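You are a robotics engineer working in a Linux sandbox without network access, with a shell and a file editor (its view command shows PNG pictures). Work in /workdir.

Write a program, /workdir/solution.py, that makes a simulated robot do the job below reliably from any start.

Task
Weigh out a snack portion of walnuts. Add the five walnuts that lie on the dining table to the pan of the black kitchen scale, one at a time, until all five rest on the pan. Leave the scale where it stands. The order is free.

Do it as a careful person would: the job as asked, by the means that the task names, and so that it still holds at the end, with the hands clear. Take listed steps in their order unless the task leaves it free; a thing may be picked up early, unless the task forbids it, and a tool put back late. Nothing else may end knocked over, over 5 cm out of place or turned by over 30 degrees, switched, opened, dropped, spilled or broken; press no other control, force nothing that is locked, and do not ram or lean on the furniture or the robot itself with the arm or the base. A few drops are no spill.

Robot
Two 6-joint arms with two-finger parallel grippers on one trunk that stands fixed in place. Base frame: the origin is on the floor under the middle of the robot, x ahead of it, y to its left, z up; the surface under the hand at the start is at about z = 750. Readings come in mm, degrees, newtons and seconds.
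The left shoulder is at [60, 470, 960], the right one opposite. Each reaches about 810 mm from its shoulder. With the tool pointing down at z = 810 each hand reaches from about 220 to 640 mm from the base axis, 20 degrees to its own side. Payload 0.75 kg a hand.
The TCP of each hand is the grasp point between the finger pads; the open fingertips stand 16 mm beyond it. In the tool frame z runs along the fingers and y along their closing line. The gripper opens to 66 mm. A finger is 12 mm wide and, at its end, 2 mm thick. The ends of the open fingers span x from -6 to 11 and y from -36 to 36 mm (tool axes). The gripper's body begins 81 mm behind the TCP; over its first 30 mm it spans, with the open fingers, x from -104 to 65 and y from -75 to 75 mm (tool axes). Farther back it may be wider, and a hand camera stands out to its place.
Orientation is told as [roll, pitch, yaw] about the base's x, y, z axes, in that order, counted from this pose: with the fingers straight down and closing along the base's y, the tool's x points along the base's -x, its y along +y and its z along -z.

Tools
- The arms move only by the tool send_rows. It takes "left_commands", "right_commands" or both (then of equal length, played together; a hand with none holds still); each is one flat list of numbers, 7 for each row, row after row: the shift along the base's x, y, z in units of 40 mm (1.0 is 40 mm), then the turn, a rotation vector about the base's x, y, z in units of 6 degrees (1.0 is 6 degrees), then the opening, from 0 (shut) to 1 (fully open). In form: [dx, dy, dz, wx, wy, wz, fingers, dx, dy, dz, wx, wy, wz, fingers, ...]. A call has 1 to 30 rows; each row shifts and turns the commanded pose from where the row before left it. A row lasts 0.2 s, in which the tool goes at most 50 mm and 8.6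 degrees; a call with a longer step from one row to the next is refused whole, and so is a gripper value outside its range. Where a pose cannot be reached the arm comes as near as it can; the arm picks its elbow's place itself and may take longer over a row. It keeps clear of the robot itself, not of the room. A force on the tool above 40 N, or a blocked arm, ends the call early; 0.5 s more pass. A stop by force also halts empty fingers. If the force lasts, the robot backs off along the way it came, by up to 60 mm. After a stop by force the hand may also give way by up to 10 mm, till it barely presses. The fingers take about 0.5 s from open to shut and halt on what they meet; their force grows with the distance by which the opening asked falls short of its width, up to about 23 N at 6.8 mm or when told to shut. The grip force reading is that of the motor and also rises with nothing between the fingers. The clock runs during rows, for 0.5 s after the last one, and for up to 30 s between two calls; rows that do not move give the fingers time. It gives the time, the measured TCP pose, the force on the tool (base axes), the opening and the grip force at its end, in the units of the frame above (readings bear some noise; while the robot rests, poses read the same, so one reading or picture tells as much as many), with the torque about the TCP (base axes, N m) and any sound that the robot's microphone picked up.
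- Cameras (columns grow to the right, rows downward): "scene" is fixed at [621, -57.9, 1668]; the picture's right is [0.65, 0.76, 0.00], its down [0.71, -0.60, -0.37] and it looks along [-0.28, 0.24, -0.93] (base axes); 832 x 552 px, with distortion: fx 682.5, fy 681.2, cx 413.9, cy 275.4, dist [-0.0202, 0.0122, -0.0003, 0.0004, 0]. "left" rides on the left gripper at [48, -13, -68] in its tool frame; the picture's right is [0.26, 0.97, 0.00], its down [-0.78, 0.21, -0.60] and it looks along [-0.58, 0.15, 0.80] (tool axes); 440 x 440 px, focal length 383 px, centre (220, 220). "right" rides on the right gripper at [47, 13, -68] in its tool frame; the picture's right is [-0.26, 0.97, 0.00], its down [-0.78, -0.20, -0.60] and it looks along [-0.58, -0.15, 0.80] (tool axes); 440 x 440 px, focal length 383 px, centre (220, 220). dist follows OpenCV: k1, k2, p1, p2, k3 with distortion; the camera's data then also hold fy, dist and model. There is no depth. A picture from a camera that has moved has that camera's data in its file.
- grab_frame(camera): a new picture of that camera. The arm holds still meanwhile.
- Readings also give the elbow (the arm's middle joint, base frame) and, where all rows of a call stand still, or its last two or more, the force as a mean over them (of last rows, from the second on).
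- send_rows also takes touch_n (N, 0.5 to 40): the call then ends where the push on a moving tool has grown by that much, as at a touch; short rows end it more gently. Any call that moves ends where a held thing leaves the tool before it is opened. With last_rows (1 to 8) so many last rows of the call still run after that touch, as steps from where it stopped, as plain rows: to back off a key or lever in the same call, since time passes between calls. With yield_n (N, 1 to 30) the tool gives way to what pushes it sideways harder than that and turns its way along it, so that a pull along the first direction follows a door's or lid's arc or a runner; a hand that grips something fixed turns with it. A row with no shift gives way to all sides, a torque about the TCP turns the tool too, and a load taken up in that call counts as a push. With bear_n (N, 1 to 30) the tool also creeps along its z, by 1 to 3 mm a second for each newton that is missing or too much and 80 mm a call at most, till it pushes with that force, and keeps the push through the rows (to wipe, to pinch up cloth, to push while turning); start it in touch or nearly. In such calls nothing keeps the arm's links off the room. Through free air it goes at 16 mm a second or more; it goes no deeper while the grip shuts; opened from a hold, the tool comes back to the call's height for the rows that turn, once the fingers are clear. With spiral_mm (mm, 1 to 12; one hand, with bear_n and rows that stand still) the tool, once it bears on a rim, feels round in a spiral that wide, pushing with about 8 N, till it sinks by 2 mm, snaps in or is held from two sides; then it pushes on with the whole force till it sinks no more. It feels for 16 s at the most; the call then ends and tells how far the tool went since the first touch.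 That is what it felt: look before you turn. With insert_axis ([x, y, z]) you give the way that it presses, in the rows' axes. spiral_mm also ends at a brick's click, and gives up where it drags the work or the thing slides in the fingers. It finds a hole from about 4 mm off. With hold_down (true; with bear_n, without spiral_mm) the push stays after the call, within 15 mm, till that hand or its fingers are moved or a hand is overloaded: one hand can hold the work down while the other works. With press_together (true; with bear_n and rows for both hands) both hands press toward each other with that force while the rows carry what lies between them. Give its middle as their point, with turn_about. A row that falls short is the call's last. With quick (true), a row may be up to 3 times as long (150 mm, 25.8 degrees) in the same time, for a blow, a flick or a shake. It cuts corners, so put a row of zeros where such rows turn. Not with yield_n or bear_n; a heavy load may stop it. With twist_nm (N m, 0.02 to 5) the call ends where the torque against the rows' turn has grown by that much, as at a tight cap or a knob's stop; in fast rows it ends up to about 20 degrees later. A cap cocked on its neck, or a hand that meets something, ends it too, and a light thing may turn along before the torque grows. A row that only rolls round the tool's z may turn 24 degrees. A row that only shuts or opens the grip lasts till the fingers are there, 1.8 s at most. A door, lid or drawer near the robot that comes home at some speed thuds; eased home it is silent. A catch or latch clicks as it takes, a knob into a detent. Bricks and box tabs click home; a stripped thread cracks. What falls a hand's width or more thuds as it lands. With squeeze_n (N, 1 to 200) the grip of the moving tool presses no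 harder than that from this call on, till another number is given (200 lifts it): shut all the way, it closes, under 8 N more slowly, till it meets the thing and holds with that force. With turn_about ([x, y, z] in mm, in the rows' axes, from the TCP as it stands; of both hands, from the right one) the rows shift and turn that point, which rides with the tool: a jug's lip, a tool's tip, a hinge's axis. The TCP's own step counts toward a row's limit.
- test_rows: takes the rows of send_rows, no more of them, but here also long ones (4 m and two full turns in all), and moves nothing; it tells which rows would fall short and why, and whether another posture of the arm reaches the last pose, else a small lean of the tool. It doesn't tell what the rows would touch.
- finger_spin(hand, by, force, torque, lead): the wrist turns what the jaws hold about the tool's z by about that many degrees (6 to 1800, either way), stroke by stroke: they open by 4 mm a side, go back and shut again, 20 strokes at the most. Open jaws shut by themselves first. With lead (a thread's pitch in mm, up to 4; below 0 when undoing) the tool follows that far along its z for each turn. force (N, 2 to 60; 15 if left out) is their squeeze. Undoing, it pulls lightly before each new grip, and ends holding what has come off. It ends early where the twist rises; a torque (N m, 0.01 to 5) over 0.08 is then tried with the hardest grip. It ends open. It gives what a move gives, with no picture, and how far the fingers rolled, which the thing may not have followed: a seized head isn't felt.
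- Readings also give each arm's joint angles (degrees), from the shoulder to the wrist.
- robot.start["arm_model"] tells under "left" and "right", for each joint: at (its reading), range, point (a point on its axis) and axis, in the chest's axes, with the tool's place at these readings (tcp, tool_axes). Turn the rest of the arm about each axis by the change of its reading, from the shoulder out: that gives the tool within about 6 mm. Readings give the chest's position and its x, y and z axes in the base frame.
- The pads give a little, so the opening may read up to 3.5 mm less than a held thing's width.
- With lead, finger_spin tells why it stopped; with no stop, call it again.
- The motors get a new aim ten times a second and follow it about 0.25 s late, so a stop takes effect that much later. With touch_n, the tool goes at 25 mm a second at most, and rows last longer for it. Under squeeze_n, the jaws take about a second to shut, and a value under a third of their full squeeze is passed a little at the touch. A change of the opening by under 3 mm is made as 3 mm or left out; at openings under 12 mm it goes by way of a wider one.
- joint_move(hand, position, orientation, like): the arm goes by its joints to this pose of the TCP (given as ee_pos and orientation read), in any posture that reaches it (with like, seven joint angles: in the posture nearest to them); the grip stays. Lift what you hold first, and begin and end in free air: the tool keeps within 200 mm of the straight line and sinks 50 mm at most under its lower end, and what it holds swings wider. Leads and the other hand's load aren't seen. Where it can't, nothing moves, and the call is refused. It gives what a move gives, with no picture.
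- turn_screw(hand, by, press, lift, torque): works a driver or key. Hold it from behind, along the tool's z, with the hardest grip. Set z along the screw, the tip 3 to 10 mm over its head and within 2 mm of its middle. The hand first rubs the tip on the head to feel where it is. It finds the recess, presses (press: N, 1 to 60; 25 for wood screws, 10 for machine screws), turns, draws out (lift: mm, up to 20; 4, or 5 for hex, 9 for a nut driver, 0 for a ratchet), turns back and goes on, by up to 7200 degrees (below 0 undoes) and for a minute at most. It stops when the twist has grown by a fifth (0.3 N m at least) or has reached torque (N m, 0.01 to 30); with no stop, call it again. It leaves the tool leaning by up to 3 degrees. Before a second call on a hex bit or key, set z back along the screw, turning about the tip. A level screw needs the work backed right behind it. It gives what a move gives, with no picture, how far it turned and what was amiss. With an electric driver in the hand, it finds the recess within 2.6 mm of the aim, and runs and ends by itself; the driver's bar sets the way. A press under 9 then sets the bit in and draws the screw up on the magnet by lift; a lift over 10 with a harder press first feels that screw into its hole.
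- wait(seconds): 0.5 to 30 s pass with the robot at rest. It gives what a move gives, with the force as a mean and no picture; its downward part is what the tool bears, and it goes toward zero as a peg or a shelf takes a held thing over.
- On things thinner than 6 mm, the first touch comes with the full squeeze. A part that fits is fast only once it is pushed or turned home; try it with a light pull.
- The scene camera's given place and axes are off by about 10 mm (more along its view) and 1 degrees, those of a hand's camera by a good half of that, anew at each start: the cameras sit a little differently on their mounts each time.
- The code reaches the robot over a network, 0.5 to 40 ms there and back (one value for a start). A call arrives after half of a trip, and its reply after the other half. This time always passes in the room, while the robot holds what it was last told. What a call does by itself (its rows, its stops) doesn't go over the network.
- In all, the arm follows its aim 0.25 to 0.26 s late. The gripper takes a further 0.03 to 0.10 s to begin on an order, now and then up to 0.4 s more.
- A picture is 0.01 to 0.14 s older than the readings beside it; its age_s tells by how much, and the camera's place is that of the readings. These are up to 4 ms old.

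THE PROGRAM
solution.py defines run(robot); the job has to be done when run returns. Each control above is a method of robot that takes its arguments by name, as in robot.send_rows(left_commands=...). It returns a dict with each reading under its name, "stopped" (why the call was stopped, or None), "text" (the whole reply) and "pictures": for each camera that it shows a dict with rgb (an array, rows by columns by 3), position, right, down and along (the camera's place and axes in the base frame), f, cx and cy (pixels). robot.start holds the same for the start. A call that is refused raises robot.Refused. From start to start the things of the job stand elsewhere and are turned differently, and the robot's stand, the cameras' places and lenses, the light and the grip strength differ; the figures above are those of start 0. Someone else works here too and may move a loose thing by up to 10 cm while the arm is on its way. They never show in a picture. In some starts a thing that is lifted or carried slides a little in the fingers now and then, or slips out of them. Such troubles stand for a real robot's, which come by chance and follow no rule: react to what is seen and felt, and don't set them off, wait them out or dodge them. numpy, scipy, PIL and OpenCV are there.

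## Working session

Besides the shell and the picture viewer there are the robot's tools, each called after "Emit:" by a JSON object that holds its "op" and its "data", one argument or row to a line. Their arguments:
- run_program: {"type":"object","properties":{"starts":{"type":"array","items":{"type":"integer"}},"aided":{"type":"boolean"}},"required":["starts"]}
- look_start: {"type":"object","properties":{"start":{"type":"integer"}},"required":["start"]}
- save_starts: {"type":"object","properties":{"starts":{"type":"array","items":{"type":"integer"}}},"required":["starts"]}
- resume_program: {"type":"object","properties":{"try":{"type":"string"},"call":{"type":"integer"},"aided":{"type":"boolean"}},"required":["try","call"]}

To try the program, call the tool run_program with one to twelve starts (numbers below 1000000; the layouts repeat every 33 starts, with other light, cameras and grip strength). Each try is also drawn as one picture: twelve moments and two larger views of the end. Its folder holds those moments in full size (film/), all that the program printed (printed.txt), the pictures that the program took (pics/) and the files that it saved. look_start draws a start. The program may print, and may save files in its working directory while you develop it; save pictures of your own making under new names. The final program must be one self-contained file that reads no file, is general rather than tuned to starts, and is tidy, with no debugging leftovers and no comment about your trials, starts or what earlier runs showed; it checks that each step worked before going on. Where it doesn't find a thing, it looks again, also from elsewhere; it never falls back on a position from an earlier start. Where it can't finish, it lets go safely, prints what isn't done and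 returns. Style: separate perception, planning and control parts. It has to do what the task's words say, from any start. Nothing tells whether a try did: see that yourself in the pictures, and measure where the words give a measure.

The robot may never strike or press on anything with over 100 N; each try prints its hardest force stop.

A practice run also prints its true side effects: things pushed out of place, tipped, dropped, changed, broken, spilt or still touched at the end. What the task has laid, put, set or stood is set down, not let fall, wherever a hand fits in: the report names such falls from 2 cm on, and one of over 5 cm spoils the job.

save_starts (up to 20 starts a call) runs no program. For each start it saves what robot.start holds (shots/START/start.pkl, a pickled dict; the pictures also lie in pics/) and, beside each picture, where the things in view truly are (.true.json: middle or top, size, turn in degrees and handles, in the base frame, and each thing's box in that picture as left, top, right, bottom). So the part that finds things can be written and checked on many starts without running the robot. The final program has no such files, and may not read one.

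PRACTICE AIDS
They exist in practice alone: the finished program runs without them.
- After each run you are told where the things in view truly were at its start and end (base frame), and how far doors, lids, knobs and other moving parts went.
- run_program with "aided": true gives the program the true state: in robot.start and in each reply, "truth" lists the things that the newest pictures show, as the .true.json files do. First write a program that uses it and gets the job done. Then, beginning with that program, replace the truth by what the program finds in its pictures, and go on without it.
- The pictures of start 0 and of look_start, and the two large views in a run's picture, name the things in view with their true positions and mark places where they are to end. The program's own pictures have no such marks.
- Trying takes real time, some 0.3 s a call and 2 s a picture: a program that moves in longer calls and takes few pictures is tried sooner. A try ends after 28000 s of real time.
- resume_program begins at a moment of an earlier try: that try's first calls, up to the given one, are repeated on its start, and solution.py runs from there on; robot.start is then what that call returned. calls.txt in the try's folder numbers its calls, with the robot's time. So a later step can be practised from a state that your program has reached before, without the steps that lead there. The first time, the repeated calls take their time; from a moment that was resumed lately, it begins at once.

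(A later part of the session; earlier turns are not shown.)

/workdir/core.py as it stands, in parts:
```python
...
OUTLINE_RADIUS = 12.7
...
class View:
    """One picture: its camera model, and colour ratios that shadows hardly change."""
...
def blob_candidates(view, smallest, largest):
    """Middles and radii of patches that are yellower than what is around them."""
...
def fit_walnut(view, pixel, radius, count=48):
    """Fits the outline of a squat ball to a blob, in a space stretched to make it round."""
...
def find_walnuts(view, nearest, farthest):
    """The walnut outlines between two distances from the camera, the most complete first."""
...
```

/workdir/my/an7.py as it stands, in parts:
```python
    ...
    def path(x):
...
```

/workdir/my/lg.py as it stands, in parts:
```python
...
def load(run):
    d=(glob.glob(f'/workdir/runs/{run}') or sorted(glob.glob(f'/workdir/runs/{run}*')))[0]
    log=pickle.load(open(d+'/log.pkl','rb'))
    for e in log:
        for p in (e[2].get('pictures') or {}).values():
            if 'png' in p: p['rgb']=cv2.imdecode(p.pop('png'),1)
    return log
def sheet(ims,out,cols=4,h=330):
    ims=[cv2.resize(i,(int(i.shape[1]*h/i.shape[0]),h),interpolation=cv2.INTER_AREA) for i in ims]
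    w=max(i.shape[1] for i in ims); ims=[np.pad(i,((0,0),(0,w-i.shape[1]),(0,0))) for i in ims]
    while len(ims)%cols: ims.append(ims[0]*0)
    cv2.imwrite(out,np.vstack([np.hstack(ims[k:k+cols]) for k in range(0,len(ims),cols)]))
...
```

Emit:
{"op": "run_program", "data": {
  "starts": [109,110,111,112,113,115,116,117,118,119,120,122]
}}

```text
start 109: the program ran to its end; ended at 289 s after 172 calls; force stops 0; side effects: none; picture: runs/009_start109/film.png
truly, at the start (base frame, mm): walnut middle [440.0, -69.0, 761.0], turned 171.0 degrees; kitchen scale pan top [518.0, 100.0, 768.0], turned -90.0 degrees; walnut middle [504.0, -17.0, 761.0], turned -33.0 degrees; walnut middle [659.0, 300.0, 761.0], turned 146.0 degrees; walnut middle [476.0, 269.0, 761.0], turned -95.0 degrees; walnut middle [393.0, 245.0, 761.0], turned 12.0 degrees; kitchen scale tare button middle [414.0, 45.0, 769.0], slid to -0.0 (shut 0.0, open 2.0); kitchen scale middle [500.0, 100.0, 759.0], turned -90.0 degrees; mug middle [612.0, -154.0, 798.0], turned -50.0 degrees; lunch box lid middle [780.0, 298.0, 804.0], turned to -0.0 degrees (shut 0.0, open 130.0)
truly, at the end (base frame, mm): walnut middle [480.0, 139.0, 779.0], turned -172.0 degrees; kitchen scale pan top [518.0, 100.0, 768.0], turned -90.0 degrees; walnut middle [485.0, 66.0, 779.0], turned -52.0 degrees; walnut middle [659.0, 300.0, 761.0], turned 146.0 degrees; walnut middle [517.0, 101.0, 779.0], turned -67.0 degrees; walnut middle [554.0, 139.0, 779.0], turned 11.0 degrees
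truly, parts that move: kitchen scale tare button slides from 0 (shut) to 2 (open) mm: -0 at the start, -0 to -0 on the way, -0 at the end; lunch box lid turns from 0 (shut) to 130 (open) degrees: -0 at the start, -0 to -0 on the way, -0 at the end
[4 t=9] right walnut [507.4  -8.  761. ] lean 30 spot [-20. -38.] cost 20 | [ 2.  -0.5  5.3]>[ 0.9  0.3 -0.3] n2 | [3.  1.7 4.7]>[ 1.6  0.2 -0.5] n3
[33 t=58] left walnut [435.5 -67.9 761. ] lean 25 spot [-20.  38.] cost 16 | [2.3 0.1 4.7]>[ 0.9 -0.9  0.3] n1 | [-0.2 -1.8  5.5]>[ 3.  -0.3  3. ] n3
[63 t=107] left walnut [390.  242.7 761. ] lean 5 spot [56. 38.] cost 8 | [-0.6 -0.2  5.9]>[ 0.7 -0.3 -0.5] n1 | [0.9 1.3 6.3]>[-0.1  1.2  0.9] n1
[89 t=147] left walnut [474.9 265.6 761. ] lean 5 spot [18.  0.] cost 10 | [-1.2  0.3  6.4]>[ 1.3 -0.5 -0.1] n1 | [ 0.7 -0.6  6.7]>[0.9 0.  0.4] n2
[116 t=188] left walnut [658.7 295.7 761. ] lean 20 spot [ 56. -38.] cost 17 Looking again: the walnut is no longer where it was seen.
[122 t=200] left walnut [658.8 295.8 761. ] lean 30 spot [ 56. -38.] cost 31 Looking again: the walnut is no longer where it was seen.
[130 t=217] left walnut [659.1 296.  761. ] lean 30 spot [ 56. -38.] cost 45 Looking again: the walnut is no longer where it was seen.
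[136 t=229] left walnut [658.6 295.5 761. ] lean 20 spot [ 56. -38.] cost 67 Looking again: the walnut is no longer where it was seen.
Not done: 4 of 5 walnuts rest on the pan. Could not be moved: [[659.0, 296.0]]. Not found: 0.
maxF 29.5 shoulder 61.1 gauge [0.92, 0.96]

start 110: the program ran to its end; ended at 229 s after 141 calls; force stops 0; side effects: none; picture: runs/009_start110/film.png
truly, at the start (base frame, mm): walnut middle [389.0, -106.0, 761.0], turned -17.0 degrees; kitchen scale pan top [468.0, 50.0, 768.0], turned -90.0 degrees; walnut middle [449.0, -139.0, 761.0], turned -173.0 degrees; walnut middle [480.0, 168.0, 761.0], turned 98.0 degrees; walnut middle [407.0, 184.0, 761.0], turned 5.0 degrees; walnut middle [293.0, 211.0, 761.0], turned 43.0 degrees; kitchen scale tare button middle [364.0, -5.0, 769.0], slid to -0.0 (shut 0.0, open 2.0); kitchen scale middle [450.0, 50.0, 759.0], turned -90.0 degrees; mug middle [562.0, -204.0, 798.0], turned -50.0 degrees; lunch box lid middle [730.0, 248.0, 804.0], turned to -0.0 degrees (shut 0.0, open 130.0); lunch box middle [730.0, 250.0, 775.0], turned 0.0 degrees; salt shaker middle [700.0, 50.0, 794.0], turned -90.0 degrees; empty seltzer can middle [700.0, -250.0, 811.0], turned -90.0 degrees
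truly, at the end (base frame, mm): walnut middle [431.0, 16.0, 779.0], turned -13.0 degrees; kitchen scale pan top [468.0, 50.0, 768.0], turned -90.0 degrees; walnut middle [510.0, 16.0, 779.0], turned -156.0 degrees; walnut middle [429.0, 88.0, 779.0], turned 122.0 degrees; walnut middle [505.0, 86.0, 779.0], turned 5.0 degrees; walnut middle [466.0, 47.0, 779.0], turned 15.0 degrees
truly, parts that move: kitchen scale tare button slides from 0 (shut) to 2 (open) mm: -0 at the start, -0 to -0 on the way, -0 at the end; lunch box lid turns from 0 (shut) to 130 (open) degrees: -0 at the start, -0 to -0 on the way, -0 at the end
[4 t=9] right walnut [379.2 -92.9 761. ] lean 10 spot [-20. -38.] cost 7 | [-0.8 -0.8  7. ]>[ 1.4  0.1 -0. ] n1 | [ 0.8 -0.2  4.7]>[1.9 0.1 1.6] n3
[32 t=54] right walnut [ 442.3 -139.9  761. ] lean 15 spot [ 56. -38.] cost 14 | [ 0.1 -0.1  6.4]>[0.6 0.5 0.3] n2 | [ 0.4 -1.   4.9]>[ 1.9 -1.1  1.6] n3
[61 t=100] left walnut [477.6 168.9 761. ] lean 0 spot [-20.  38.] cost 4 | [-1.4 -0.3  6. ]>[-0.6 -0.   0.2] n1 | [-0.3  0.5  6. ]>[-0.6 -0.9  0.1] n1
[87 t=142] left walnut [404.3 182.7 761. ] lean 5 spot [56. 38.] cost 6 | [1.9 0.6 8.6]>[0.1 0.5 0.6] n1 | [ 0.8 -0.4  7.1]>[-0.2 -0.3  0.8] n1
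[113 t=181] left walnut [289.4 210.9 761. ] lean 5 spot [18.  0.] cost 11 | [ 1.  -0.1  6.5]>[-0.  -0.1 -0.6] n2 | [-0.1 -0.5  7.1]>[-0.5  0.7  0.6] n1
Done: all 5 walnuts rest on the pan.
maxF 29.4 shoulder 57.4 gauge [1.0, 0.92]

start 111: the program ran to its end; ended at 233 s after 142 calls; force stops 0; side effects: none; picture: runs/009_start111/film.png
truly, at the start (base frame, mm): walnut middle [436.0, -123.0, 761.0], turned -46.0 degrees; kitchen scale pan top [518.0, 50.0, 768.0], turned -90.0 degrees; walnut middle [490.0, -101.0, 761.0], turned 171.0 degrees; walnut middle [541.0, 218.0, 761.0], turned 151.0 degrees; walnut middle [462.0, 218.0, 761.0], turned -155.0 degrees; walnut middle [413.0, 182.0, 761.0], turned -103.0 degrees; kitchen scale middle [500.0, 50.0, 759.0], turned -90.0 degrees; kitchen scale tare button middle [414.0, -5.0, 769.0], slid to -0.0 (shut 0.0, open 2.0); lunch box lid middle [780.0, 248.0, 804.0], turned to -0.0 degrees (shut 0.0, open 130.0); mug middle [612.0, -204.0, 798.0], turned -50.0 degrees; salt shaker middle [750.0, 50.0, 794.0], turned -90.0 degrees; lunch box middle [780.0, 250.0, 775.0], turned 0.0 degrees
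truly, at the end (base frame, mm): walnut middle [560.0, 15.0, 779.0], turned -23.0 degrees; kitchen scale pan top [518.0, 50.0, 768.0], turned -90.0 degrees; walnut middle [482.0, 14.0, 779.0], turned 179.0 degrees; walnut middle [480.0, 90.0, 779.0], turned 136.0 degrees; walnut middle [559.0, 88.0, 779.0], turned -165.0 degrees; walnut middle [519.0, 53.0, 779.0], turned -107.0 degrees
truly, parts that move: kitchen scale tare button slides from 0 (shut) to 2 (open) mm: -0 at the start, -0 to -0 on the way, -0 at the end; lunch box lid turns from 0 (shut) to 130 (open) degrees: -0 at the start, -0 to -0 on the way, -0 at the end
[4 t=10] right walnut [ 487.2 -100.7  761. ] lean 10 spot [-20. -38.] cost 11 | [-1.1  0.9  8.8]>[1.1 0.2 0.8] n1 | [5.3 0.7 6.4]>[1.8 0.4 1.9] n3
[32 t=56] right walnut [ 430.3 -122.9  761. ] lean 20 spot [ 56. -38.] cost 23 | [0.9 0.1 7.5]>[ 0.9  0.9 -0.8] n1 | [ 4.8 -0.3  6.1]>[1.2 0.7 0.1] n2
[59 t=101] left walnut [531.7 215.3 761. ] lean 5 spot [-20.  38.] cost 5 | [-1.1 -0.3  7.3]>[0.5 0.6 0.1] n1 | [1.  0.6 6.5]>[ 0.5 -0.   1.8] n3
[87 t=146] left walnut [410.  181.8 761. ] lean 10 spot [18.  0.] cost 10 | [-0.3  1.   6.4]>[-0.   0.9 -0.1] n1 | [-0.3  2.3  5.7]>[ 2.4 -0.3  0.7] n3
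[117 t=193] left walnut [458.5 217.9 761. ] lean 10 spot [56. 38.] cost 10 | [1.1 0.6 6.8]>[1.  0.4 0.4] n1 | [ 1.3 -1.2  6.4]>[ 0.3 -0.5  0.4] n1
Done: all 5 walnuts rest on the pan.
maxF 31.6 shoulder 61.4 gauge [1.0, 0.93]

start 112: the program ran to its end; ended at 237 s after 145 calls; force stops 0; side effects: none; picture: runs/009_start112/film.png
truly, at the start (base frame, mm): walnut middle [440.0, -124.0, 761.0], turned 120.0 degrees; kitchen scale pan top [518.0, 0.0, 768.0], turned -90.0 degrees; walnut middle [561.0, -126.0, 761.0], turned 3.0 degrees; walnut middle [616.0, 159.0, 761.0], turned -96.0 degrees; walnut middle [493.0, 143.0, 761.0], turned 35.0 degrees; walnut middle [362.0, 187.0, 761.0], turned -80.0 degrees; kitchen scale tare button middle [414.0, -55.0, 769.0], slid to -0.0 (shut 0.0, open 2.0); kitchen scale middle [500.0, 0.0, 759.0], turned -90.0 degrees; mug middle [612.0, -254.0, 798.0], turned -50.0 degrees; lunch box lid middle [780.0, 198.0, 804.0], turned to -0.0 degrees (shut 0.0, open 130.0); lunch box middle [780.0, 200.0, 775.0], turned 0.0 degrees
truly, at the end (base frame, mm): walnut middle [445.0, -37.0, 779.0], turned 105.0 degrees; kitchen scale pan top [518.0, 0.0, 768.0], turned -90.0 degrees; walnut middle [521.0, -39.0, 779.0], turned 28.0 degrees; walnut middle [526.0, 29.0, 779.0], turned -108.0 degrees; walnut middle [485.0, -3.0, 779.0], turned 26.0 degrees; walnut middle [448.0, 34.0, 779.0], turned -83.0 degrees
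truly, parts that move: kitchen scale tare button slides from 0 (shut) to 2 (open) mm: -0 at the start, -0 to -0 on the way, -0 at the end; lunch box lid turns from 0 (shut) to 130 (open) degrees: -0 at the start, -0 to -0 on the way, -0 at the end
[4 t=9] left walnut [621.3 155.4 761. ] lean 25 spot [-20. -38.] cost 14 | [-0.6  0.7 11. ]>[ 1.5 -0.3  0.3] n2 | [ 1.3 -2.   5.2]>[ 2.3 -0.1 -0.1] n3
[33 t=58] left walnut [358.7 180.6 761. ] lean 5 spot [ 56. -38.] cost 7 | [-0.4  2.2  6.6]>[ 0.9  0.2 -0.1] n1 | [-0.9 -2.6  5.3]>[ 3.2 -1.5  2.4] n3
[61 t=103] left walnut [492.6 138.4 761. ] lean 10 spot [18.  0.] cost 11 | [-0.8  1.7  7.1]>[-0.1 -0.7 -0.3] n2 | [ 0.9 -2.5  6.9]>[ 2.3 -1.2  1.7] n3
[90 t=150] right walnut [ 439.3 -130.3  761. ] lean 5 spot [56. 38.] cost 4 | [-1.1 -2.3  3.4]>[-1.3  0.5 -0.9] n1 | [-3.3 -2.3  2.1]>[ 2.2 -0.5  0.9] n3
[118 t=194] right walnut [ 565.1 -115.6  761. ] lean 20 spot [-20.  38.] cost 21 | [-2.6 -2.   2.6]>[ 0.2  0.3 -0.3] n2 | [-2.  -4.4  3.2]>[1.1 0.3 0.5] n2
Done: all 5 walnuts rest on the pan.
maxF 29.2 shoulder 56.1 gauge [1.0, 0.92]

start 113: the program ran to its end; ended at 244 s after 146 calls; force stops 0; side effects: none; picture: runs/009_start113/film.png
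truly, at the start (base frame, mm): walnut middle [333.0, -40.0, 761.0], turned -15.0 degrees; kitchen scale pan top [518.0, 100.0, 768.0], turned -90.0 degrees; walnut middle [499.0, -99.0, 761.0], turned -103.0 degrees; walnut middle [517.0, 239.0, 761.0], turned 29.0 degrees; walnut middle [468.0, 233.0, 761.0], turned 110.0 degrees; walnut middle [282.0, 206.0, 761.0], turned 180.0 degrees; kitchen scale middle [500.0, 100.0, 759.0], turned -90.0 degrees; kitchen scale tare button middle [414.0, 45.0, 769.0], slid to -0.0 (shut 0.0, open 2.0); mug middle [612.0, -154.0, 798.0], turned -50.0 degrees; salt shaker middle [750.0, 100.0, 794.0], turned -90.0 degrees; lunch box lid middle [780.0, 298.0, 804.0], turned to -0.0 degrees (shut 0.0, open 130.0)
truly, at the end (base frame, mm): walnut middle [479.0, 139.0, 779.0], turned 8.0 degrees; kitchen scale pan top [518.0, 100.0, 768.0], turned -90.0 degrees; walnut middle [480.0, 63.0, 779.0], turned -92.0 degrees; walnut middle [558.0, 138.0, 779.0], turned 21.0 degrees; walnut middle [521.0, 99.0, 779.0], turned 115.0 degrees; walnut middle [562.0, 60.0, 779.0], turned -172.0 degrees
truly, parts that move: kitchen scale tare button slides from 0 (shut) to 2 (open) mm: -0 at the start, -0 to -0 on the way, -0 at the end; lunch box lid turns from 0 (shut) to 130 (open) degrees: -0 at the start, -0 to -0 on the way, -0 at the end
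[4 t=10] right walnut [ 500.5 -112.6  761. ] lean 20 spot [-20. -38.] cost 17 | [-0.8 -2.8  7.6]>[ 1.3 -0.5 -0.5] n1 | [3.7 1.  5.3]>[1.3 0.7 0.8] n1
[30 t=54] left walnut [337.3 -46.6 761. ] lean 10 spot [-20.  38.] cost 9 | [ 1.4 -0.7  4.7]>[0.8 0.2 0.3] n2 | [-0.4  2.2  9. ]>[-0.6 -0.4 -3.2] n2
[58 t=102] left walnut [514.4 234.5 761. ] lean 5 spot [56. 38.] cost 5 | [ 1.7 -1.1  9.9]>[ 0.1 -0.5  0.1] n1 | [4.2 1.9 6.9]>[-0.4  0.3  0. ] n2
[85 t=144] left walnut [466.5 229.  761. ] lean 5 spot [18.  0.] cost 6 | [-0.   0.3  7. ]>[ 0.   0.9 -0.4] n2 | [ 0.2 -0.3  6.1]>[ 0.7 -0.2  1.5] n3
[116 t=192] left walnut [282.  202.9 761. ] lean 5 spot [ 56. -38.] cost 19 | [ 0.2 -0.6  6.7]>[ 0.6 -0.3  0.2] n2 | [2.5 1.8 6.8]>[ 2.1 -0.5  0.2] n3
Done: all 5 walnuts rest on the pan.
maxF 29.6 shoulder 61.3 gauge [0.97, 1.0]

start 115: the program ran to its end; ended at 238 s after 146 calls; force stops 0; side effects: none; picture: runs/009_start115/film.png
truly, at the start (base frame, mm): walnut middle [450.0, -142.0, 761.0], turned 116.0 degrees; kitchen scale pan top [518.0, 50.0, 768.0], turned -90.0 degrees; walnut middle [529.0, -87.0, 761.0], turned -171.0 degrees; walnut middle [585.0, 223.0, 761.0], turned 105.0 degrees; walnut middle [483.0, 184.0, 761.0], turned -170.0 degrees; walnut middle [319.0, 150.0, 761.0], turned -163.0 degrees; kitchen scale tare button middle [414.0, -5.0, 769.0], slid to -0.0 (shut 0.0, open 2.0); mug middle [612.0, -204.0, 798.0], turned -50.0 degrees; kitchen scale middle [500.0, 50.0, 759.0], turned -90.0 degrees; empty seltzer can middle [750.0, -250.0, 811.0], turned -90.0 degrees; salt shaker middle [750.0, 50.0, 794.0], turned -90.0 degrees
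truly, at the end (base frame, mm): walnut middle [479.0, 15.0, 779.0], turned 126.0 degrees; kitchen scale pan top [518.0, 50.0, 768.0], turned -90.0 degrees; walnut middle [558.0, 16.0, 779.0], turned -165.0 degrees; walnut middle [479.0, 89.0, 779.0], turned 90.0 degrees; walnut middle [558.0, 85.0, 779.0], turned -173.0 degrees; walnut middle [516.0, 49.0, 779.0], turned -154.0 degrees
truly, parts that move: kitchen scale tare button slides from 0 (shut) to 2 (open) mm: -0 at the start, -0 to -0 on the way, -0 at the end; lunch box lid turns from 0 (shut) to 130 (open) degrees: -0 at the start, -0 to -0 on the way, -0 at the end
[5 t=11] right walnut [ 444.3 -141.5  761. ] lean 10 spot [-20. -38.] cost 11 | [-1.5  0.5  6.4]>[ 0.7 -0.2 -0.2] n1 | [ 2.4 -0.9  7.2]>[ 2.5 -0.4  1.7] n3
[33 t=57] right walnut [525.9 -90.2 761. ] lean 20 spot [ 56. -38.] cost 19 | [-0.2 -2.1  6.3]>[ 0.6  0.2 -2. ] n2 | [-1.  -0.2  3.1]>[ 1.5 -1.6  0.6] n3
[62 t=104] left walnut [581.5 218.3 761. ] lean 5 spot [-20.  38.] cost 7 | [-3.   1.5  6.8]>[-1.  -0.2 -0. ] n1 | [ 2.1 -1.7  7.4]>[ 0.4 -0.8  0.7] n1
[89 t=147] left walnut [314.5 147.7 761. ] lean 10 spot [18.  0.] cost 12 | [-3.1  0.5  7.1]>[1.1 0.6 0.2] n1 | [1.9 0.2 5.5]>[1.1 0.2 0.5] n2
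[118 t=195] left walnut [476.9 181.4 761. ] lean 10 spot [56. 38.] cost 9 | [-0.8 -1.2  7.7]>[-0.6 -0.3 -0.9] n2 | [ 3.6 -0.6  6.8]>[ 1.3 -0.3  1.5] n3
Done: all 5 walnuts rest on the pan.
maxF 28.2 shoulder 60.2 gauge [0.96, 0.97]

start 116: the program ran to its end; ended at 237 s after 151 calls; force stops 0; side effects: none; picture: runs/009_start116/film.png
truly, at the start (base frame, mm): walnut middle [423.0, -57.0, 761.0], turned 53.0 degrees; kitchen scale pan top [518.0, 150.0, 768.0], turned -90.0 degrees; walnut middle [524.0, 4.0, 761.0], turned -46.0 degrees; walnut middle [558.0, 279.0, 761.0], turned -83.0 degrees; walnut middle [462.0, 315.0, 761.0], turned 124.0 degrees; walnut middle [309.0, 306.0, 761.0], turned 89.0 degrees; kitchen scale tare button middle [414.0, 95.0, 769.0], slid to -0.0 (shut 0.0, open 2.0); kitchen scale middle [500.0, 150.0, 759.0], turned -90.0 degrees; mug middle [612.0, -104.0, 798.0], turned -50.0 degrees
truly, at the end (base frame, mm): walnut middle [477.0, 112.0, 779.0], turned 72.0 degrees; kitchen scale pan top [518.0, 150.0, 768.0], turned -90.0 degrees; walnut middle [554.0, 112.0, 779.0], turned -36.0 degrees; walnut middle [557.0, 187.0, 779.0], turned -66.0 degrees; walnut middle [518.0, 150.0, 779.0], turned 105.0 degrees; walnut middle [478.0, 189.0, 779.0], turned 84.0 degrees
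truly, parts that move: kitchen scale tare button slides from 0 (shut) to 2 (open) mm: -0 at the start, -0 to -0 on the way, -0 at the end; lunch box lid turns from 0 (shut) to 130 (open) degrees: -0 at the start, -0 to -0 on the way, -0 at the end
[4 t=9] left walnut [512.2  -0.8 761. ] lean 25 spot [ 56. -38.] cost 12 | [-1.5  0.6  7.2]>[0.3 0.2 0.5] n2 | [ 0.7 -0.6  5.1]>[1.6 0.6 1.9] n3
[34 t=58] left walnut [426.1 -52.5 761. ] lean 20 spot [-20. -38.] cost 12 | [0.3 0.1 8.2]>[1.7 1.6 0.6] n3 | [ 1.  -0.7  6.6]>[0.8 0.2 1.3] n3
[64 t=107] left walnut [556.2 284.1 761. ] lean 5 spot [56. 38.] cost 4 | [ 0.  -0.3  6.6]>[ 0.7 -0.4 -0.7] n2 | [-0.3  0.1  5.6]>[0.5 0.2 2.1] n3
[93 t=149] left walnut [309.6 308.3 761. ] lean 0 spot [-20.  38.] cost 7 | [-1.4 -1.6  6.7]>[-1.9 -0.7 -0.6] n3 | [0.7 0.3 7.3]>[-0.7  0.8  0.7] n1
[121 t=192] left walnut [462.2 319.3 761. ] lean 5 spot [18.  0.] cost 6 | [ 0.  -0.5  6.2]>[-0.8  1.1  0.2] n3 | [-0.8  0.8  6.7]>[0.3 0.6 0.7] n2
Done: all 5 walnuts rest on the pan.
maxF 30.7 shoulder 59.8 gauge [0.93, 0.0]

start 117: the program ran to its end; ended at 246 s after 152 calls; force stops 0; side effects: none; picture: runs/009_start117/film.png
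truly, at the start (base frame, mm): walnut middle [393.0, -88.0, 761.0], turned 171.0 degrees; kitchen scale pan top [518.0, 100.0, 768.0], turned -90.0 degrees; walnut middle [496.0, -63.0, 761.0], turned 135.0 degrees; walnut middle [548.0, 278.0, 761.0], turned 11.0 degrees; walnut middle [458.0, 297.0, 761.0], turned -98.0 degrees; walnut middle [275.0, 257.0, 761.0], turned 12.0 degrees; kitchen scale tare button middle [414.0, 45.0, 769.0], slid to -0.0 (shut 0.0, open 2.0); kitchen scale middle [500.0, 100.0, 759.0], turned -90.0 degrees; mug middle [612.0, -154.0, 798.0], turned -50.0 degrees; lunch box lid middle [780.0, 298.0, 804.0], turned to -0.0 degrees (shut 0.0, open 130.0); salt shaker middle [750.0, 100.0, 794.0], turned -90.0 degrees; lunch box middle [780.0, 300.0, 775.0], turned 0.0 degrees
truly, at the end (base frame, mm): walnut middle [518.0, 99.0, 779.0], turned 180.0 degrees; kitchen scale pan top [518.0, 100.0, 768.0], turned -90.0 degrees; walnut middle [481.0, 65.0, 779.0], turned 145.0 degrees; walnut middle [479.0, 138.0, 779.0], turned -8.0 degrees; walnut middle [556.0, 139.0, 779.0], turned -107.0 degrees; walnut middle [557.0, 59.0, 779.0], turned 17.0 degrees
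truly, parts that move: kitchen scale tare button slides from 0 (shut) to 2 (open) mm: -0 at the start, -0 to -0 on the way, -0 at the end; lunch box lid turns from 0 (shut) to 130 (open) degrees: -0 at the start, -0 to -0 on the way, -0 at the end
[4 t=10] right walnut [486.4 -56.8 761. ] lean 20 spot [-20. -38.] cost 18 | [ 3.5 -1.7  6.3]>[-0.5  0.3 -0.3] n3 | [ 5.1 -1.9  5.8]>[-0.9  0.1  0.2] n2
[33 t=56] left walnut [385.5 -89.5 761. ] lean 25 spot [18.  0.] cost 15 | [ 0.1 -1.4  5.6]>[ 0.6 -0.2 -1.4] n3 | [3.9 1.6 7.5]>[ 2.4 -0.6  2.5] n3
[65 t=108] left walnut [540.  269.8 761. ] lean 0 spot [-20.  38.] cost 5 | [ 1.2 -2.5  7. ]>[ 0.4 -0.1 -1.3] n3 | [-1.8  0.8  6.1]>[1.3 0.5 0.5] n2
[94 t=153] left walnut [452.  290.9 761. ] lean 5 spot [56. 38.] cost 7 | [-0.5  0.8  6.7]>[ 0.7 -0.5  0.4] n1 | [ 1.4 -1.7  6.9]>[ 0.7 -1.8  0.7] n3
[122 t=195] left walnut [268.7 255.1 761. ] lean 0 spot [ 56. -38.] cost 20 | [-2.6 -0.7  6. ]>[ 0.1  0.1 -0.6] n2 | [1.8 0.9 5.5]>[ 0.5 -0.6  1.2] n3
Done: all 5 walnuts rest on the pan.
maxF 29.9 shoulder 58.6 gauge [1.0, 0.96]

start 118: the program ran to its end; ended at 252 s after 151 calls; force stops 0; side effects: none; picture: runs/009_start118/film.png
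truly, at the start (base frame, mm): walnut middle [407.0, -87.0, 761.0], turned 171.0 degrees; kitchen scale pan top [568.0, 100.0, 768.0], turned -90.0 degrees; walnut middle [555.0, -27.0, 761.0], turned -115.0 degrees; walnut middle [599.0, 236.0, 761.0], turned -22.0 degrees; walnut middle [527.0, 281.0, 761.0], turned -31.0 degrees; walnut middle [341.0, 342.0, 761.0], turned -14.0 degrees; kitchen scale tare button middle [464.0, 45.0, 769.0], slid to -0.0 (shut 0.0, open 2.0); kitchen scale middle [550.0, 100.0, 759.0], turned -90.0 degrees
truly, at the end (base frame, mm): walnut middle [532.0, 142.0, 779.0], turned -167.0 degrees; kitchen scale pan top [568.0, 100.0, 768.0], turned -90.0 degrees; walnut middle [534.0, 66.0, 779.0], turned -109.0 degrees; walnut middle [610.0, 137.0, 779.0], turned -30.0 degrees; walnut middle [609.0, 61.0, 779.0], turned -30.0 degrees; walnut middle [572.0, 97.0, 779.0], turned -43.0 degrees
truly, parts that move: kitchen scale tare button slides from 0 (shut) to 2 (open) mm: -0 at the start, -0 to -0 on the way, -0 at the end; lunch box lid turns from 0 (shut) to 130 (open) degrees: -0 at the start, -0 to -0 on the way, -0 at the end
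[4 t=9] right walnut [551.2 -25.4 761. ] lean 30 spot [-20. -38.] cost 32 | [-1.3 -1.   7.8]>[ 0.2 -0.6 -0.2] n3 | [2.7 0.3 5.1]>[0.1 0.6 0.3] n1
[32 t=56] left walnut [408.1 -89.7 761. ] lean 30 spot [-20.  38.] cost 19 | [-2.8  2.2  8.1]>[-0.6  0.9 -0.5] n3 | [ 0.6 -0.8  4.9]>[-0.2 -1.5 -0.1] n1
[62 t=108] left walnut [344.7 340.8 761. ] lean 0 spot [18.  0.] cost 20 | [-4.4  0.3  6.2]>[-0.8 -0.1 -0.9] n2 | [0.4 0.5 5.9]>[ 2.7 -0.6  2.3] n3
[93 t=159] left walnut [601.8 229.4 761. ] lean 15 spot [56. 38.] cost 10 | [-0.6 -3.5  6.6]>[-1.2  0.2 -0.9] n2 | [ 5.2 -1.4  7.8]>[ 1.4 -0.2  1.4] n3
[122 t=204] left walnut [529.  274.6 761. ] lean 20 spot [ 56. -38.] cost 24 | [ 0.1 -1.   7.6]>[ 0.4 -0.2 -0.7] n1 | [ 8.3 -1.4  6.4]>[ 2.7 -0.6  0.9] n3
Done: all 5 walnuts rest on the pan.
maxF 28.4 shoulder 63.9 gauge [1.0, 0.9]

start 119: the program ran to its end; ended at 248 s after 150 calls; force stops 0; side effects: none; picture: runs/009_start119/film.png
truly, at the start (base frame, mm): walnut middle [408.0, -123.0, 761.0], turned -97.0 degrees; kitchen scale pan top [518.0, 0.0, 768.0], turned -90.0 degrees; walnut middle [491.0, -122.0, 761.0], turned 55.0 degrees; walnut middle [547.0, 131.0, 761.0], turned -132.0 degrees; walnut middle [459.0, 209.0, 761.0], turned -142.0 degrees; walnut middle [311.0, 215.0, 761.0], turned 13.0 degrees; kitchen scale tare button middle [414.0, -55.0, 769.0], slid to -0.0 (shut 0.0, open 2.0); kitchen scale middle [500.0, 0.0, 759.0], turned -90.0 degrees; mug middle [612.0, -254.0, 798.0], turned -50.0 degrees; salt shaker middle [750.0, 0.0, 794.0], turned -90.0 degrees; empty seltzer can middle [750.0, -300.0, 811.0], turned -90.0 degrees
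truly, at the end (base frame, mm): walnut middle [522.0, 4.0, 779.0], turned -112.0 degrees; kitchen scale pan top [518.0, 0.0, 768.0], turned -90.0 degrees; walnut middle [481.0, -38.0, 779.0], turned 36.0 degrees; walnut middle [556.0, 34.0, 779.0], turned -149.0 degrees; walnut middle [480.0, 36.0, 779.0], turned -155.0 degrees; walnut middle [480.0, -2.0, 779.0], turned 7.0 degrees
truly, parts that move: kitchen scale tare button slides from 0 (shut) to 2 (open) mm: -0 at the start, -0 to -0 on the way, -0 at the end; lunch box lid turns from 0 (shut) to 130 (open) degrees: -0 at the start, -0 to -0 on the way, -0 at the end
[4 t=10] right walnut [ 482.9 -114.   761. ] lean 10 spot [-20. -38.] cost 6 | [-0.7 -0.8  5.7]>[-0.7  0.1 -1. ] n1 | [1.  1.2 5.3]>[ 0.6 -0.5  2.2] n3
[32 t=55] right walnut [ 410.9 -128.1  761. ] lean 15 spot [18.  0.] cost 14 | [-0.3 -0.2  4.7]>[-0.1  0.2 -1.1] n2 | [-0.3 -1.6  5.4]>[ 1.9 -1.2  1.4] n3
[63 t=106] left walnut [466.2 203.6 761. ] lean 10 spot [-20.  38.] cost 9 | [-0.4  0.2  7. ]>[-0.3  1.3 -0.3] n2 | [-0.2 -2.3  5.4]>[-0.2 -0.2  0.5] n1
[90 t=149] left walnut [549.6 126.1 761. ] lean 20 spot [56. 38.] cost 18 | [-0.2 -0.5  5.6]>[ 0.6 -0.1 -1.4] n3 | [ 1.8 -0.1  4.6]>[0.6 0.6 1.4] n3
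[120 t=198] left walnut [315.7 212.3 761. ] lean 5 spot [-20.   0.] cost 54 | [-0.3  2.2  8.7]>[ 0.2  1.1 -1.1] n2 | [ 0.2 -1.1  7.8]>[ 0.2 -0.8  1.3] n3
Done: all 5 walnuts rest on the pan.
maxF 30.2 shoulder 57.5 gauge [1.0, 0.93]

start 120: the program ran to its end; ended at 238 s after 148 calls; force stops 0; side effects: none; picture: runs/009_start120/film.png
truly, at the start (base frame, mm): walnut middle [453.0, -171.0, 761.0], turned 46.0 degrees; kitchen scale pan top [518.0, 0.0, 768.0], turned -90.0 degrees; walnut middle [525.0, -125.0, 761.0], turned -114.0 degrees; walnut middle [626.0, 146.0, 761.0], turned -43.0 degrees; walnut middle [490.0, 176.0, 761.0], turned -47.0 degrees; walnut middle [392.0, 197.0, 761.0], turned 9.0 degrees; kitchen scale tare button middle [414.0, -55.0, 769.0], slid to -0.0 (shut 0.0, open 2.0); kitchen scale middle [500.0, 0.0, 759.0], turned -90.0 degrees; mug middle [612.0, -254.0, 798.0], turned -50.0 degrees; empty seltzer can middle [750.0, -300.0, 811.0], turned -90.0 degrees; lunch box lid middle [780.0, 198.0, 804.0], turned to -0.0 degrees (shut 0.0, open 130.0); salt shaker middle [750.0, 0.0, 794.0], turned -90.0 degrees
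truly, at the end (base frame, mm): walnut middle [481.0, -39.0, 779.0], turned 54.0 degrees; kitchen scale pan top [518.0, 0.0, 768.0], turned -90.0 degrees; walnut middle [559.0, -35.0, 779.0], turned -124.0 degrees; walnut middle [481.0, 36.0, 779.0], turned -59.0 degrees; walnut middle [556.0, 38.0, 779.0], turned -54.0 degrees; walnut middle [518.0, -1.0, 779.0], turned 8.0 degrees
truly, parts that move: kitchen scale tare button slides from 0 (shut) to 2 (open) mm: -0 at the start, -0 to -0 on the way, -0 at the end; lunch box lid turns from 0 (shut) to 130 (open) degrees: -0 at the start, -0 to -0 on the way, -0 at the end
[4 t=9] left walnut [622.  147.6 761. ] lean 25 spot [-20.  38.] cost 13 | [-0.8 -1.   6.7]>[-0.4 -0.7  0.1] n2 | [0.3 1.1 3.2]>[0.9 0.8 1.7] n3
[33 t=56] left walnut [486.2 169.6 761. ] lean 15 spot [56. 38.] cost 14 | [-0.  -0.2  6.1]>[ 0.6  0.1 -0.2] n2 | [2.9 0.3 5.3]>[ 0.6 -0.4  0.3] n2
[61 t=101] left walnut [390.  191.4 761. ] lean 10 spot [18.  0.] cost 17 | [1.5 2.1 6.4]>[ 0.4 -0.6 -0.5] n1 | [1.5 1.  5.9]>[1.1 0.2 1.4] n3
[91 t=149] right walnut [ 447. -175.  761.] lean 5 spot [-20. -38.] cost 6 | [ 0.1 -0.2  6.2]>[ 0.3 -0.3 -0.4] n1 | [1.8 0.3 7.4]>[1.3 0.  1.5] n3
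[119 t=192] right walnut [ 522.1 -128.8  761. ] lean 15 spot [ 56. -38.] cost 12 | [-1.   0.2  6.2]>[ 0.5 -0.   0.2] n3 | [ 1.9 -0.5  6.1]>[ 1.  -0.8  1.3] n3
Done: all 5 walnuts rest on the pan.
maxF 30.5 shoulder 59.7 gauge [0.96, 0.96]

start 122: the program ran to its end; ended at 234 s after 146 calls; force stops 0; side effects: none; picture: runs/009_start122/film.png
truly, at the start (base frame, mm): walnut middle [407.0, -99.0, 761.0], turned 174.0 degrees; kitchen scale pan top [468.0, 100.0, 768.0], turned -90.0 degrees; walnut middle [512.0, -47.0, 761.0], turned 155.0 degrees; walnut middle [590.0, 155.0, 761.0], turned -115.0 degrees; walnut middle [443.0, 219.0, 761.0], turned -148.0 degrees; walnut middle [335.0, 223.0, 761.0], turned -80.0 degrees; kitchen scale tare button middle [364.0, 45.0, 769.0], slid to -0.0 (shut 0.0, open 2.0); kitchen scale middle [450.0, 100.0, 759.0], turned -90.0 degrees; mug middle [562.0, -154.0, 798.0], turned -50.0 degrees; salt shaker middle [700.0, 100.0, 794.0], turned -90.0 degrees; lunch box lid middle [730.0, 298.0, 804.0], turned to -0.0 degrees (shut 0.0, open 130.0)
truly, at the end (base frame, mm): walnut middle [430.0, 63.0, 779.0], turned -178.0 degrees; kitchen scale pan top [468.0, 100.0, 768.0], turned -90.0 degrees; walnut middle [503.0, 61.0, 779.0], turned 176.0 degrees; walnut middle [505.0, 138.0, 779.0], turned -146.0 degrees; walnut middle [469.0, 100.0, 779.0], turned -111.0 degrees; walnut middle [429.0, 138.0, 779.0], turned -82.0 degrees
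truly, parts that move: kitchen scale tare button slides from 0 (shut) to 2 (open) mm: -0 at the start, -0 to -0 on the way, -0 at the end; lunch box lid turns from 0 (shut) to 130 (open) degrees: -0 at the start, -0 to -0 on the way, -0 at the end
[5 t=11] right walnut [409.9 -98.3 761. ] lean 15 spot [-20. -38.] cost 13 | [ 0.8 -0.2  6. ]>[1.  0.4 0.6] n2 | [-1.1  1.5  4.2]>[0.1 0.6 0.8] n1
[32 t=56] left walnut [510.9 -46.3 761. ] lean 35 spot [ 56. -38.] cost 21 | [-0.6  0.1  7.6]>[ 1.3  0.2 -0.6] n3 | [0.8 0.2 5.6]>[3.6 0.5 2.3] n3
[62 t=105] left walnut [585.3 155.  761. ] lean 15 spot [56. 38.] cost 8 | [-2.6 -1.   8. ]>[0.3 0.4 0.6] n2 | [2.  0.3 6.9]>[ 0.4  0.4 -0.1] n2
[90 t=148] left walnut [336.8 223.9 761. ] lean 0 spot [-20.  38.] cost 4 | [-2.5  0.   6.9]>[-1.4  0.1 -0.5] n2 | [-1.6  1.9  6.1]>[-0.2  0.1  0.3] n1
[117 t=188] left walnut [443.6 218.9 761. ] lean 5 spot [18.  0.] cost 6 | [1.1 0.5 6.5]>[ 1.1 -0.1 -0.1] n1 | [ 0.4 -1.5  6.8]>[ 1.5 -0.   1.2] n3
Done: all 5 walnuts rest on the pan.
maxF 29.5 shoulder 60.6 gauge [1.0, 0.92]
```

```bash
cd /workdir && python3 my/lg.py 009_start109 116 140 | cut -c1-200
```

```text
116 transfer:1244>approach:1181>travel:1170>move:963 l 16 192.9 [561.5, 302.2, 976.3] [3.4, -20.0, -4.8] w 66.1 0.0 F [-16.8, 7.3, -3.4]
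117 transfer:1244>approach:1181>travel:1171>move:963 l 5 194.4 [559.0, 301.9, 898.6] [2.9, -20.3, -4.6] w 66.1 0.0 F [1.2, -0.3, 6.1]
118 transfer:1244>approach:1182>follow:1126 {'camera': 'left'}
119 survey:1106>table_shots:1095>park:1177>travel:1167>move:963 l 6 196.4 [560.2, 300.5, 982.1] [2.6, -20.6, -4.5] w 66.1 0.2 F [-2.4, -0.5, -8.9]
120 survey:1106>table_shots:1095>park:1177>travel:1171>move:963 l 16 200.1 [298.1, 479.5, 1076.4] [2.6, 0.6, -1.0] w 66.1 0.0 F [10.0, -0.7, 5.1]
121 survey:1106>table_shots:1096 {'camera': 'scene'}
122 transfer:1244>approach:1181>travel:1170>move:963 l 16 205.7 [544.4, 269.0, 979.8] [2.9, -31.7, 10.1] w 66.1 0.1 F [-10.7, 7.1, -0.1]
123 transfer:1244>approach:1181>travel:1171>move:963 l 6 207.4 [539.9, 268.9, 882.7] [3.2, -31.0, 9.2] w 66.1 0.1 F [3.3, -2.4, 6.0]
124 transfer:1244>approach:1182>follow:1126 {'camera': 'left'}
125 transfer:1244>approach:1189>move:963 l 9 210.3 [615.9, 286.2, 826.3] [2.9, -31.1, 9.3] w 66.1 0.0 F [-17.0, 7.0, 3.0]
126 transfer:1244>approach:1190>follow:1126 {'camera': 'left'}
127 survey:1106>table_shots:1095>park:1177>travel:1167>move:963 l 8 212.7 [615.5, 289.5, 984.3] [2.8, -31.5, 10.6] w 66.1 0.1 F [-2.3, 1.2, -8.3]
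128 survey:1106>table_shots:1095>park:1177>travel:1171>move:963 l 18 216.8 [300.6, 477.1, 1075.9] [2.4, 0.7, -1.7] w 66.1 0.0 F [11.0, -0.9, 4.9]
129 survey:1106>table_shots:1096 {'camera': 'scene'}
130 transfer:1244>approach:1181>travel:1170>move:963 l 14 221.9 [540.3, 333.3, 975.4] [3.0, -29.2, -20.4] w 66.1 0.1 F [-14.5, 4.9, -1.7]
131 transfer:1244>approach:1181>travel:1171>move:963 l 6 223.7 [540.5, 328.0, 878.1] [3.1, -29.6, -21.2] w 66.1 0.1 F [2.9, -1.5, 6.2]
132 transfer:1244>approach:1182>follow:1126 {'camera': 'left'}
133 survey:1106>table_shots:1095>park:1177>travel:1167>move:963 l 6 225.5 [542.1, 330.9, 981.9] [3.4, -29.9, -20.9] w 66.1 0.1 F [-1.3, -0.4, -9.3]
134 survey:1106>table_shots:1095>park:1177>travel:1171>move:963 l 14 228.9 [299.6, 478.2, 1074.3] [2.9, 1.0, -0.9] w 66.1 0.0 F [11.7, -1.4, 4.5]
135 survey:1106>table_shots:1096 {'camera': 'scene'}
136 transfer:1244>approach:1181>travel:1170>move:963 l 16 234.1 [560.4, 302.1, 977.4] [3.0, -20.0, -4.7] w 66.1 0.0 F [-16.4, 7.4, -4.0]
137 transfer:1244>approach:1181>travel:1171>move:963 l 5 235.7 [558.8, 299.4, 899.7] [2.7, -20.3, -5.0] w 66.1 0.0 F [3.4, -0.2, 6.8]
138 transfer:1244>approach:1182>follow:1126 {'camera': 'left'}
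139 survey:1106>table_shots:1095>park:1177>travel:1167>move:963 l 5 237.4 [560.1, 299.2, 981.0] [2.9, -20.8, -4.7] w 66.1 0.1 F [-1.8, 1.5, -9.3]
140 survey:1106>table_shots:1095>park:1177>travel:1171>move:963 l 16 241.1 [299.5, 479.5, 1076.0] [2.6, 0.7, -1.1] w 66.1 0.0 F [12.1, -1.1, 6.2]
```

View /workdir/my/a.png

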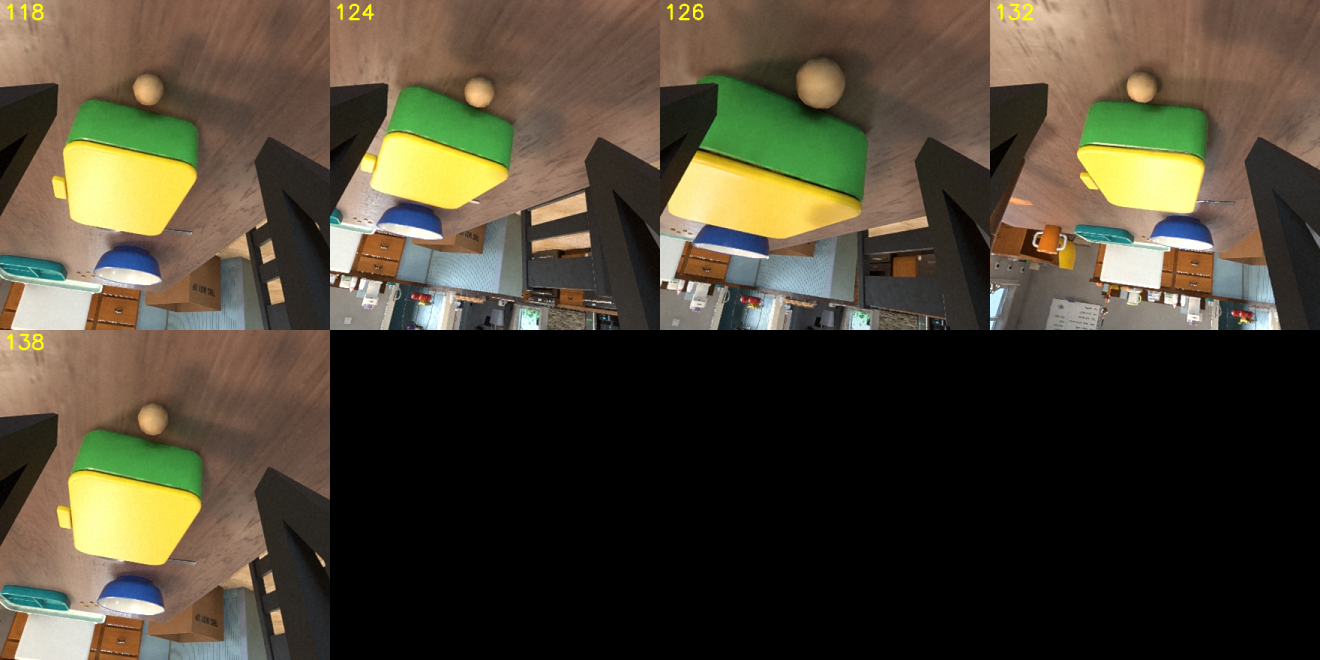

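View /workdir/runs/009_start112/film.png

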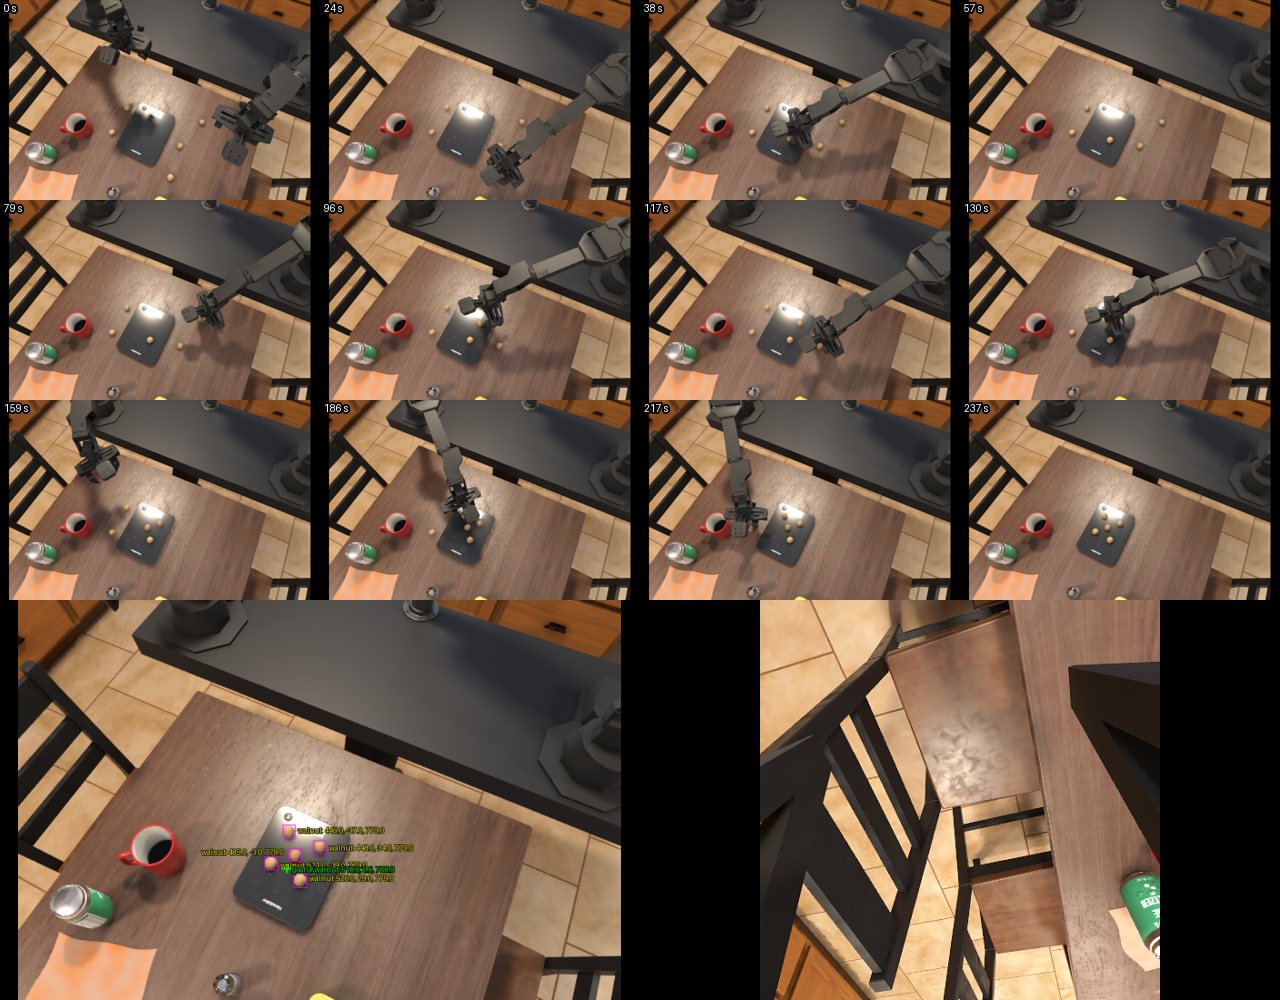

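```bash
cd /workdir && ls shots | wc -l && cat my/truth.py && cat > my/t10.py <<'E'
import sys,numpy as np,cv2
sys.path[:0]=['/workdir','/workdir/my']
from lg import load,sheet
from core import *
np.set_printoptions(precision=2,suppress=True,linewidth=200)
log=load('009_start109'); ims=[]
for i,px,r in [(118,(197,119),20),(126,(213,112),33),(132,(202,115),20),(138,(203,119),20)]:
    p=log[i][2]['pictures']['left']; v=View(p); size=v.focal[0]*OUTLINE_RADIUS
    c=blob_candidates(v,size/560,size/80)
    print(i,len(c),[(k,q,round(rr,1)) for k,(q,rr) in enumerate(c) if np.hypot(*(q-px))<r])
    f=fit_walnut(v,np.array(px,float),r); print('  direct',f)
    print('  found',[(s.pixel,round(s.radius,1),round(s.support,2)) for s in find_walnuts(v,80,560)])
    x,y=px; print('  col',v.red[y,x],v.warm[y,x],v.yellow[y,x],'wood',v.red[y,x+60],v.warm[y,x+60],v.yellow[y,x+60])
    plausible = (v.red > 0.0) & (v.warm < 0.75) & (v.light > 3.0); print('  level',np.median(v.yellow[plausible]))
    ims.append(cv2.applyColorMap(np.clip((v.yellow+0.2)*400,0,255).astype(np.uint8),cv2.COLORMAP_VIRIDIS))
sheet(ims,'my/a.png',4,330)
E
python3 my/t10.py
```

```text
40
import json,pickle,numpy as np
def things(i):
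    out=[]
    for c in ['scene','left','right']:
        for t in json.load(open(f'/workdir/shots/{i}/pics/000_{c}.true.json'))['things']:
            key=(t['name'],tuple(t.get('centre',t.get('top'))))
            if key not in [o[0] for o in out]: out.append((key,t))
    return [o[1] for o in out]
def start(i): return pickle.load(open(f'/workdir/shots/{i}/start.pkl','rb'))
if __name__=='__main__':
    names={}
    for i in range(40):
        T=things(i); s=start(i)
        w=[t for t in T if t['name']=='walnut']
        sc=[t for t in T if t['name']=='kitchen scale'][0]
        print(i,'scale',sc['centre'],sc['yaw'],'W',sorted([tuple(int(v) for v in t['centre']) for t in w],key=lambda p:p[1]),set(tuple(t['size']) for t in w))
        for t in T: names.setdefault(t['name'],[]).append(t)
    for n,l in names.items():
        c=np.array([t.get('centre',t.get('top')) for t in l])
        print(n,len(l),c.min(0),c.max(0),l[0].get('size'))
    for i in range(0,40,3):
        s=start(i); p=s['pictures']['scene']
        print(i,s['left_ee_pos'],s['right_ee_pos'],s['left_orientation'],s['right_orientation'],p['position'],p['f'],p['rgb'].shape,s['chest position'], s['pictures']['left']['f'])
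118 96 [(24, array([199., 122.]), np.float64(37.4)), (32, array([189.5, 125.5]), np.float64(23.0)), (45, array([209.5, 125.5]), np.float64(60.8)), (71, array([194.5, 136.5]), np.float64(14.1)), (75, array([196.5, 108.5]), np.float64(14.1)), (83, array([198., 105.]), np.float64(8.7))]
  direct Sighting(pixel=array([197.35, 123.09]), radius=np.float64(24.47497887661527), local=array([-11.22, -48.82, 193.9 ]), support=np.float64(0.4791666666666667))
  found []
  col 0.21779251 0.3607173 0.18648328 wood 0.18595028 0.20905972 0.060299486
  level 0.0071953684
126 79 [(67, array([208., 140.]), np.float64(8.7)), (77, array([214.,  81.]), np.float64(8.7))]
  direct Sighting(pixel=array([214.46, 111.61]), radius=np.float64(35.01940199410014), local=array([ -1.78, -38.01, 134.89]), support=np.float64(0.6666666666666666))
  found [(array([172.84,  88.91]), np.float64(12.0), np.float64(0.58))]
  col 0.21425104 0.35851574 0.18711491 wood 0.19681358 0.23684287 0.079392
  level 0.024555847
132 96 [(25, array([202., 117.]), np.float64(29.3)), (46, array([187., 121.]), np.float64(18.0)), (48, array([211., 112.]), np.float64(47.7)), (74, array([209., 132.]), np.float64(8.7)), (77, array([208.5, 128.5]), np.float64(14.1)), (95, array([200.5, 102.5]), np.float64(11.1))]
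  direct Sighting(pixel=array([203.84, 115.55]), radius=np.float64(21.80257030578628), local=array([ -8.76, -58.14, 214.16]), support=np.float64(0.4791666666666667))
  found [(array([175.42, 382.58]), np.float64(3.0), np.float64(0.67))]
  col 0.21666956 0.3673563 0.19402064 wood 0.23013878 0.29014254 0.10603151
  level 0.011826228
138 97 [(27, array([206., 122.]), np.float64(37.4)), (36, array([197.5, 125.5]), np.float64(23.0)), (46, array([221.5, 125.5]), np.float64(60.8)), (75, array([202.5, 108.5]), np.float64(14.1)), (78, array([202.5, 136.5]), np.float64(14.1)), (89, array([206., 104.]), np.float64(8.7)), (96, array([197., 138.]), np.float64(8.7))]
  direct None
  found []
  col 0.22009897 0.3559518 0.1798726 wood 0.19340992 0.17529345 0.02056551
  level 0.0070224702
```

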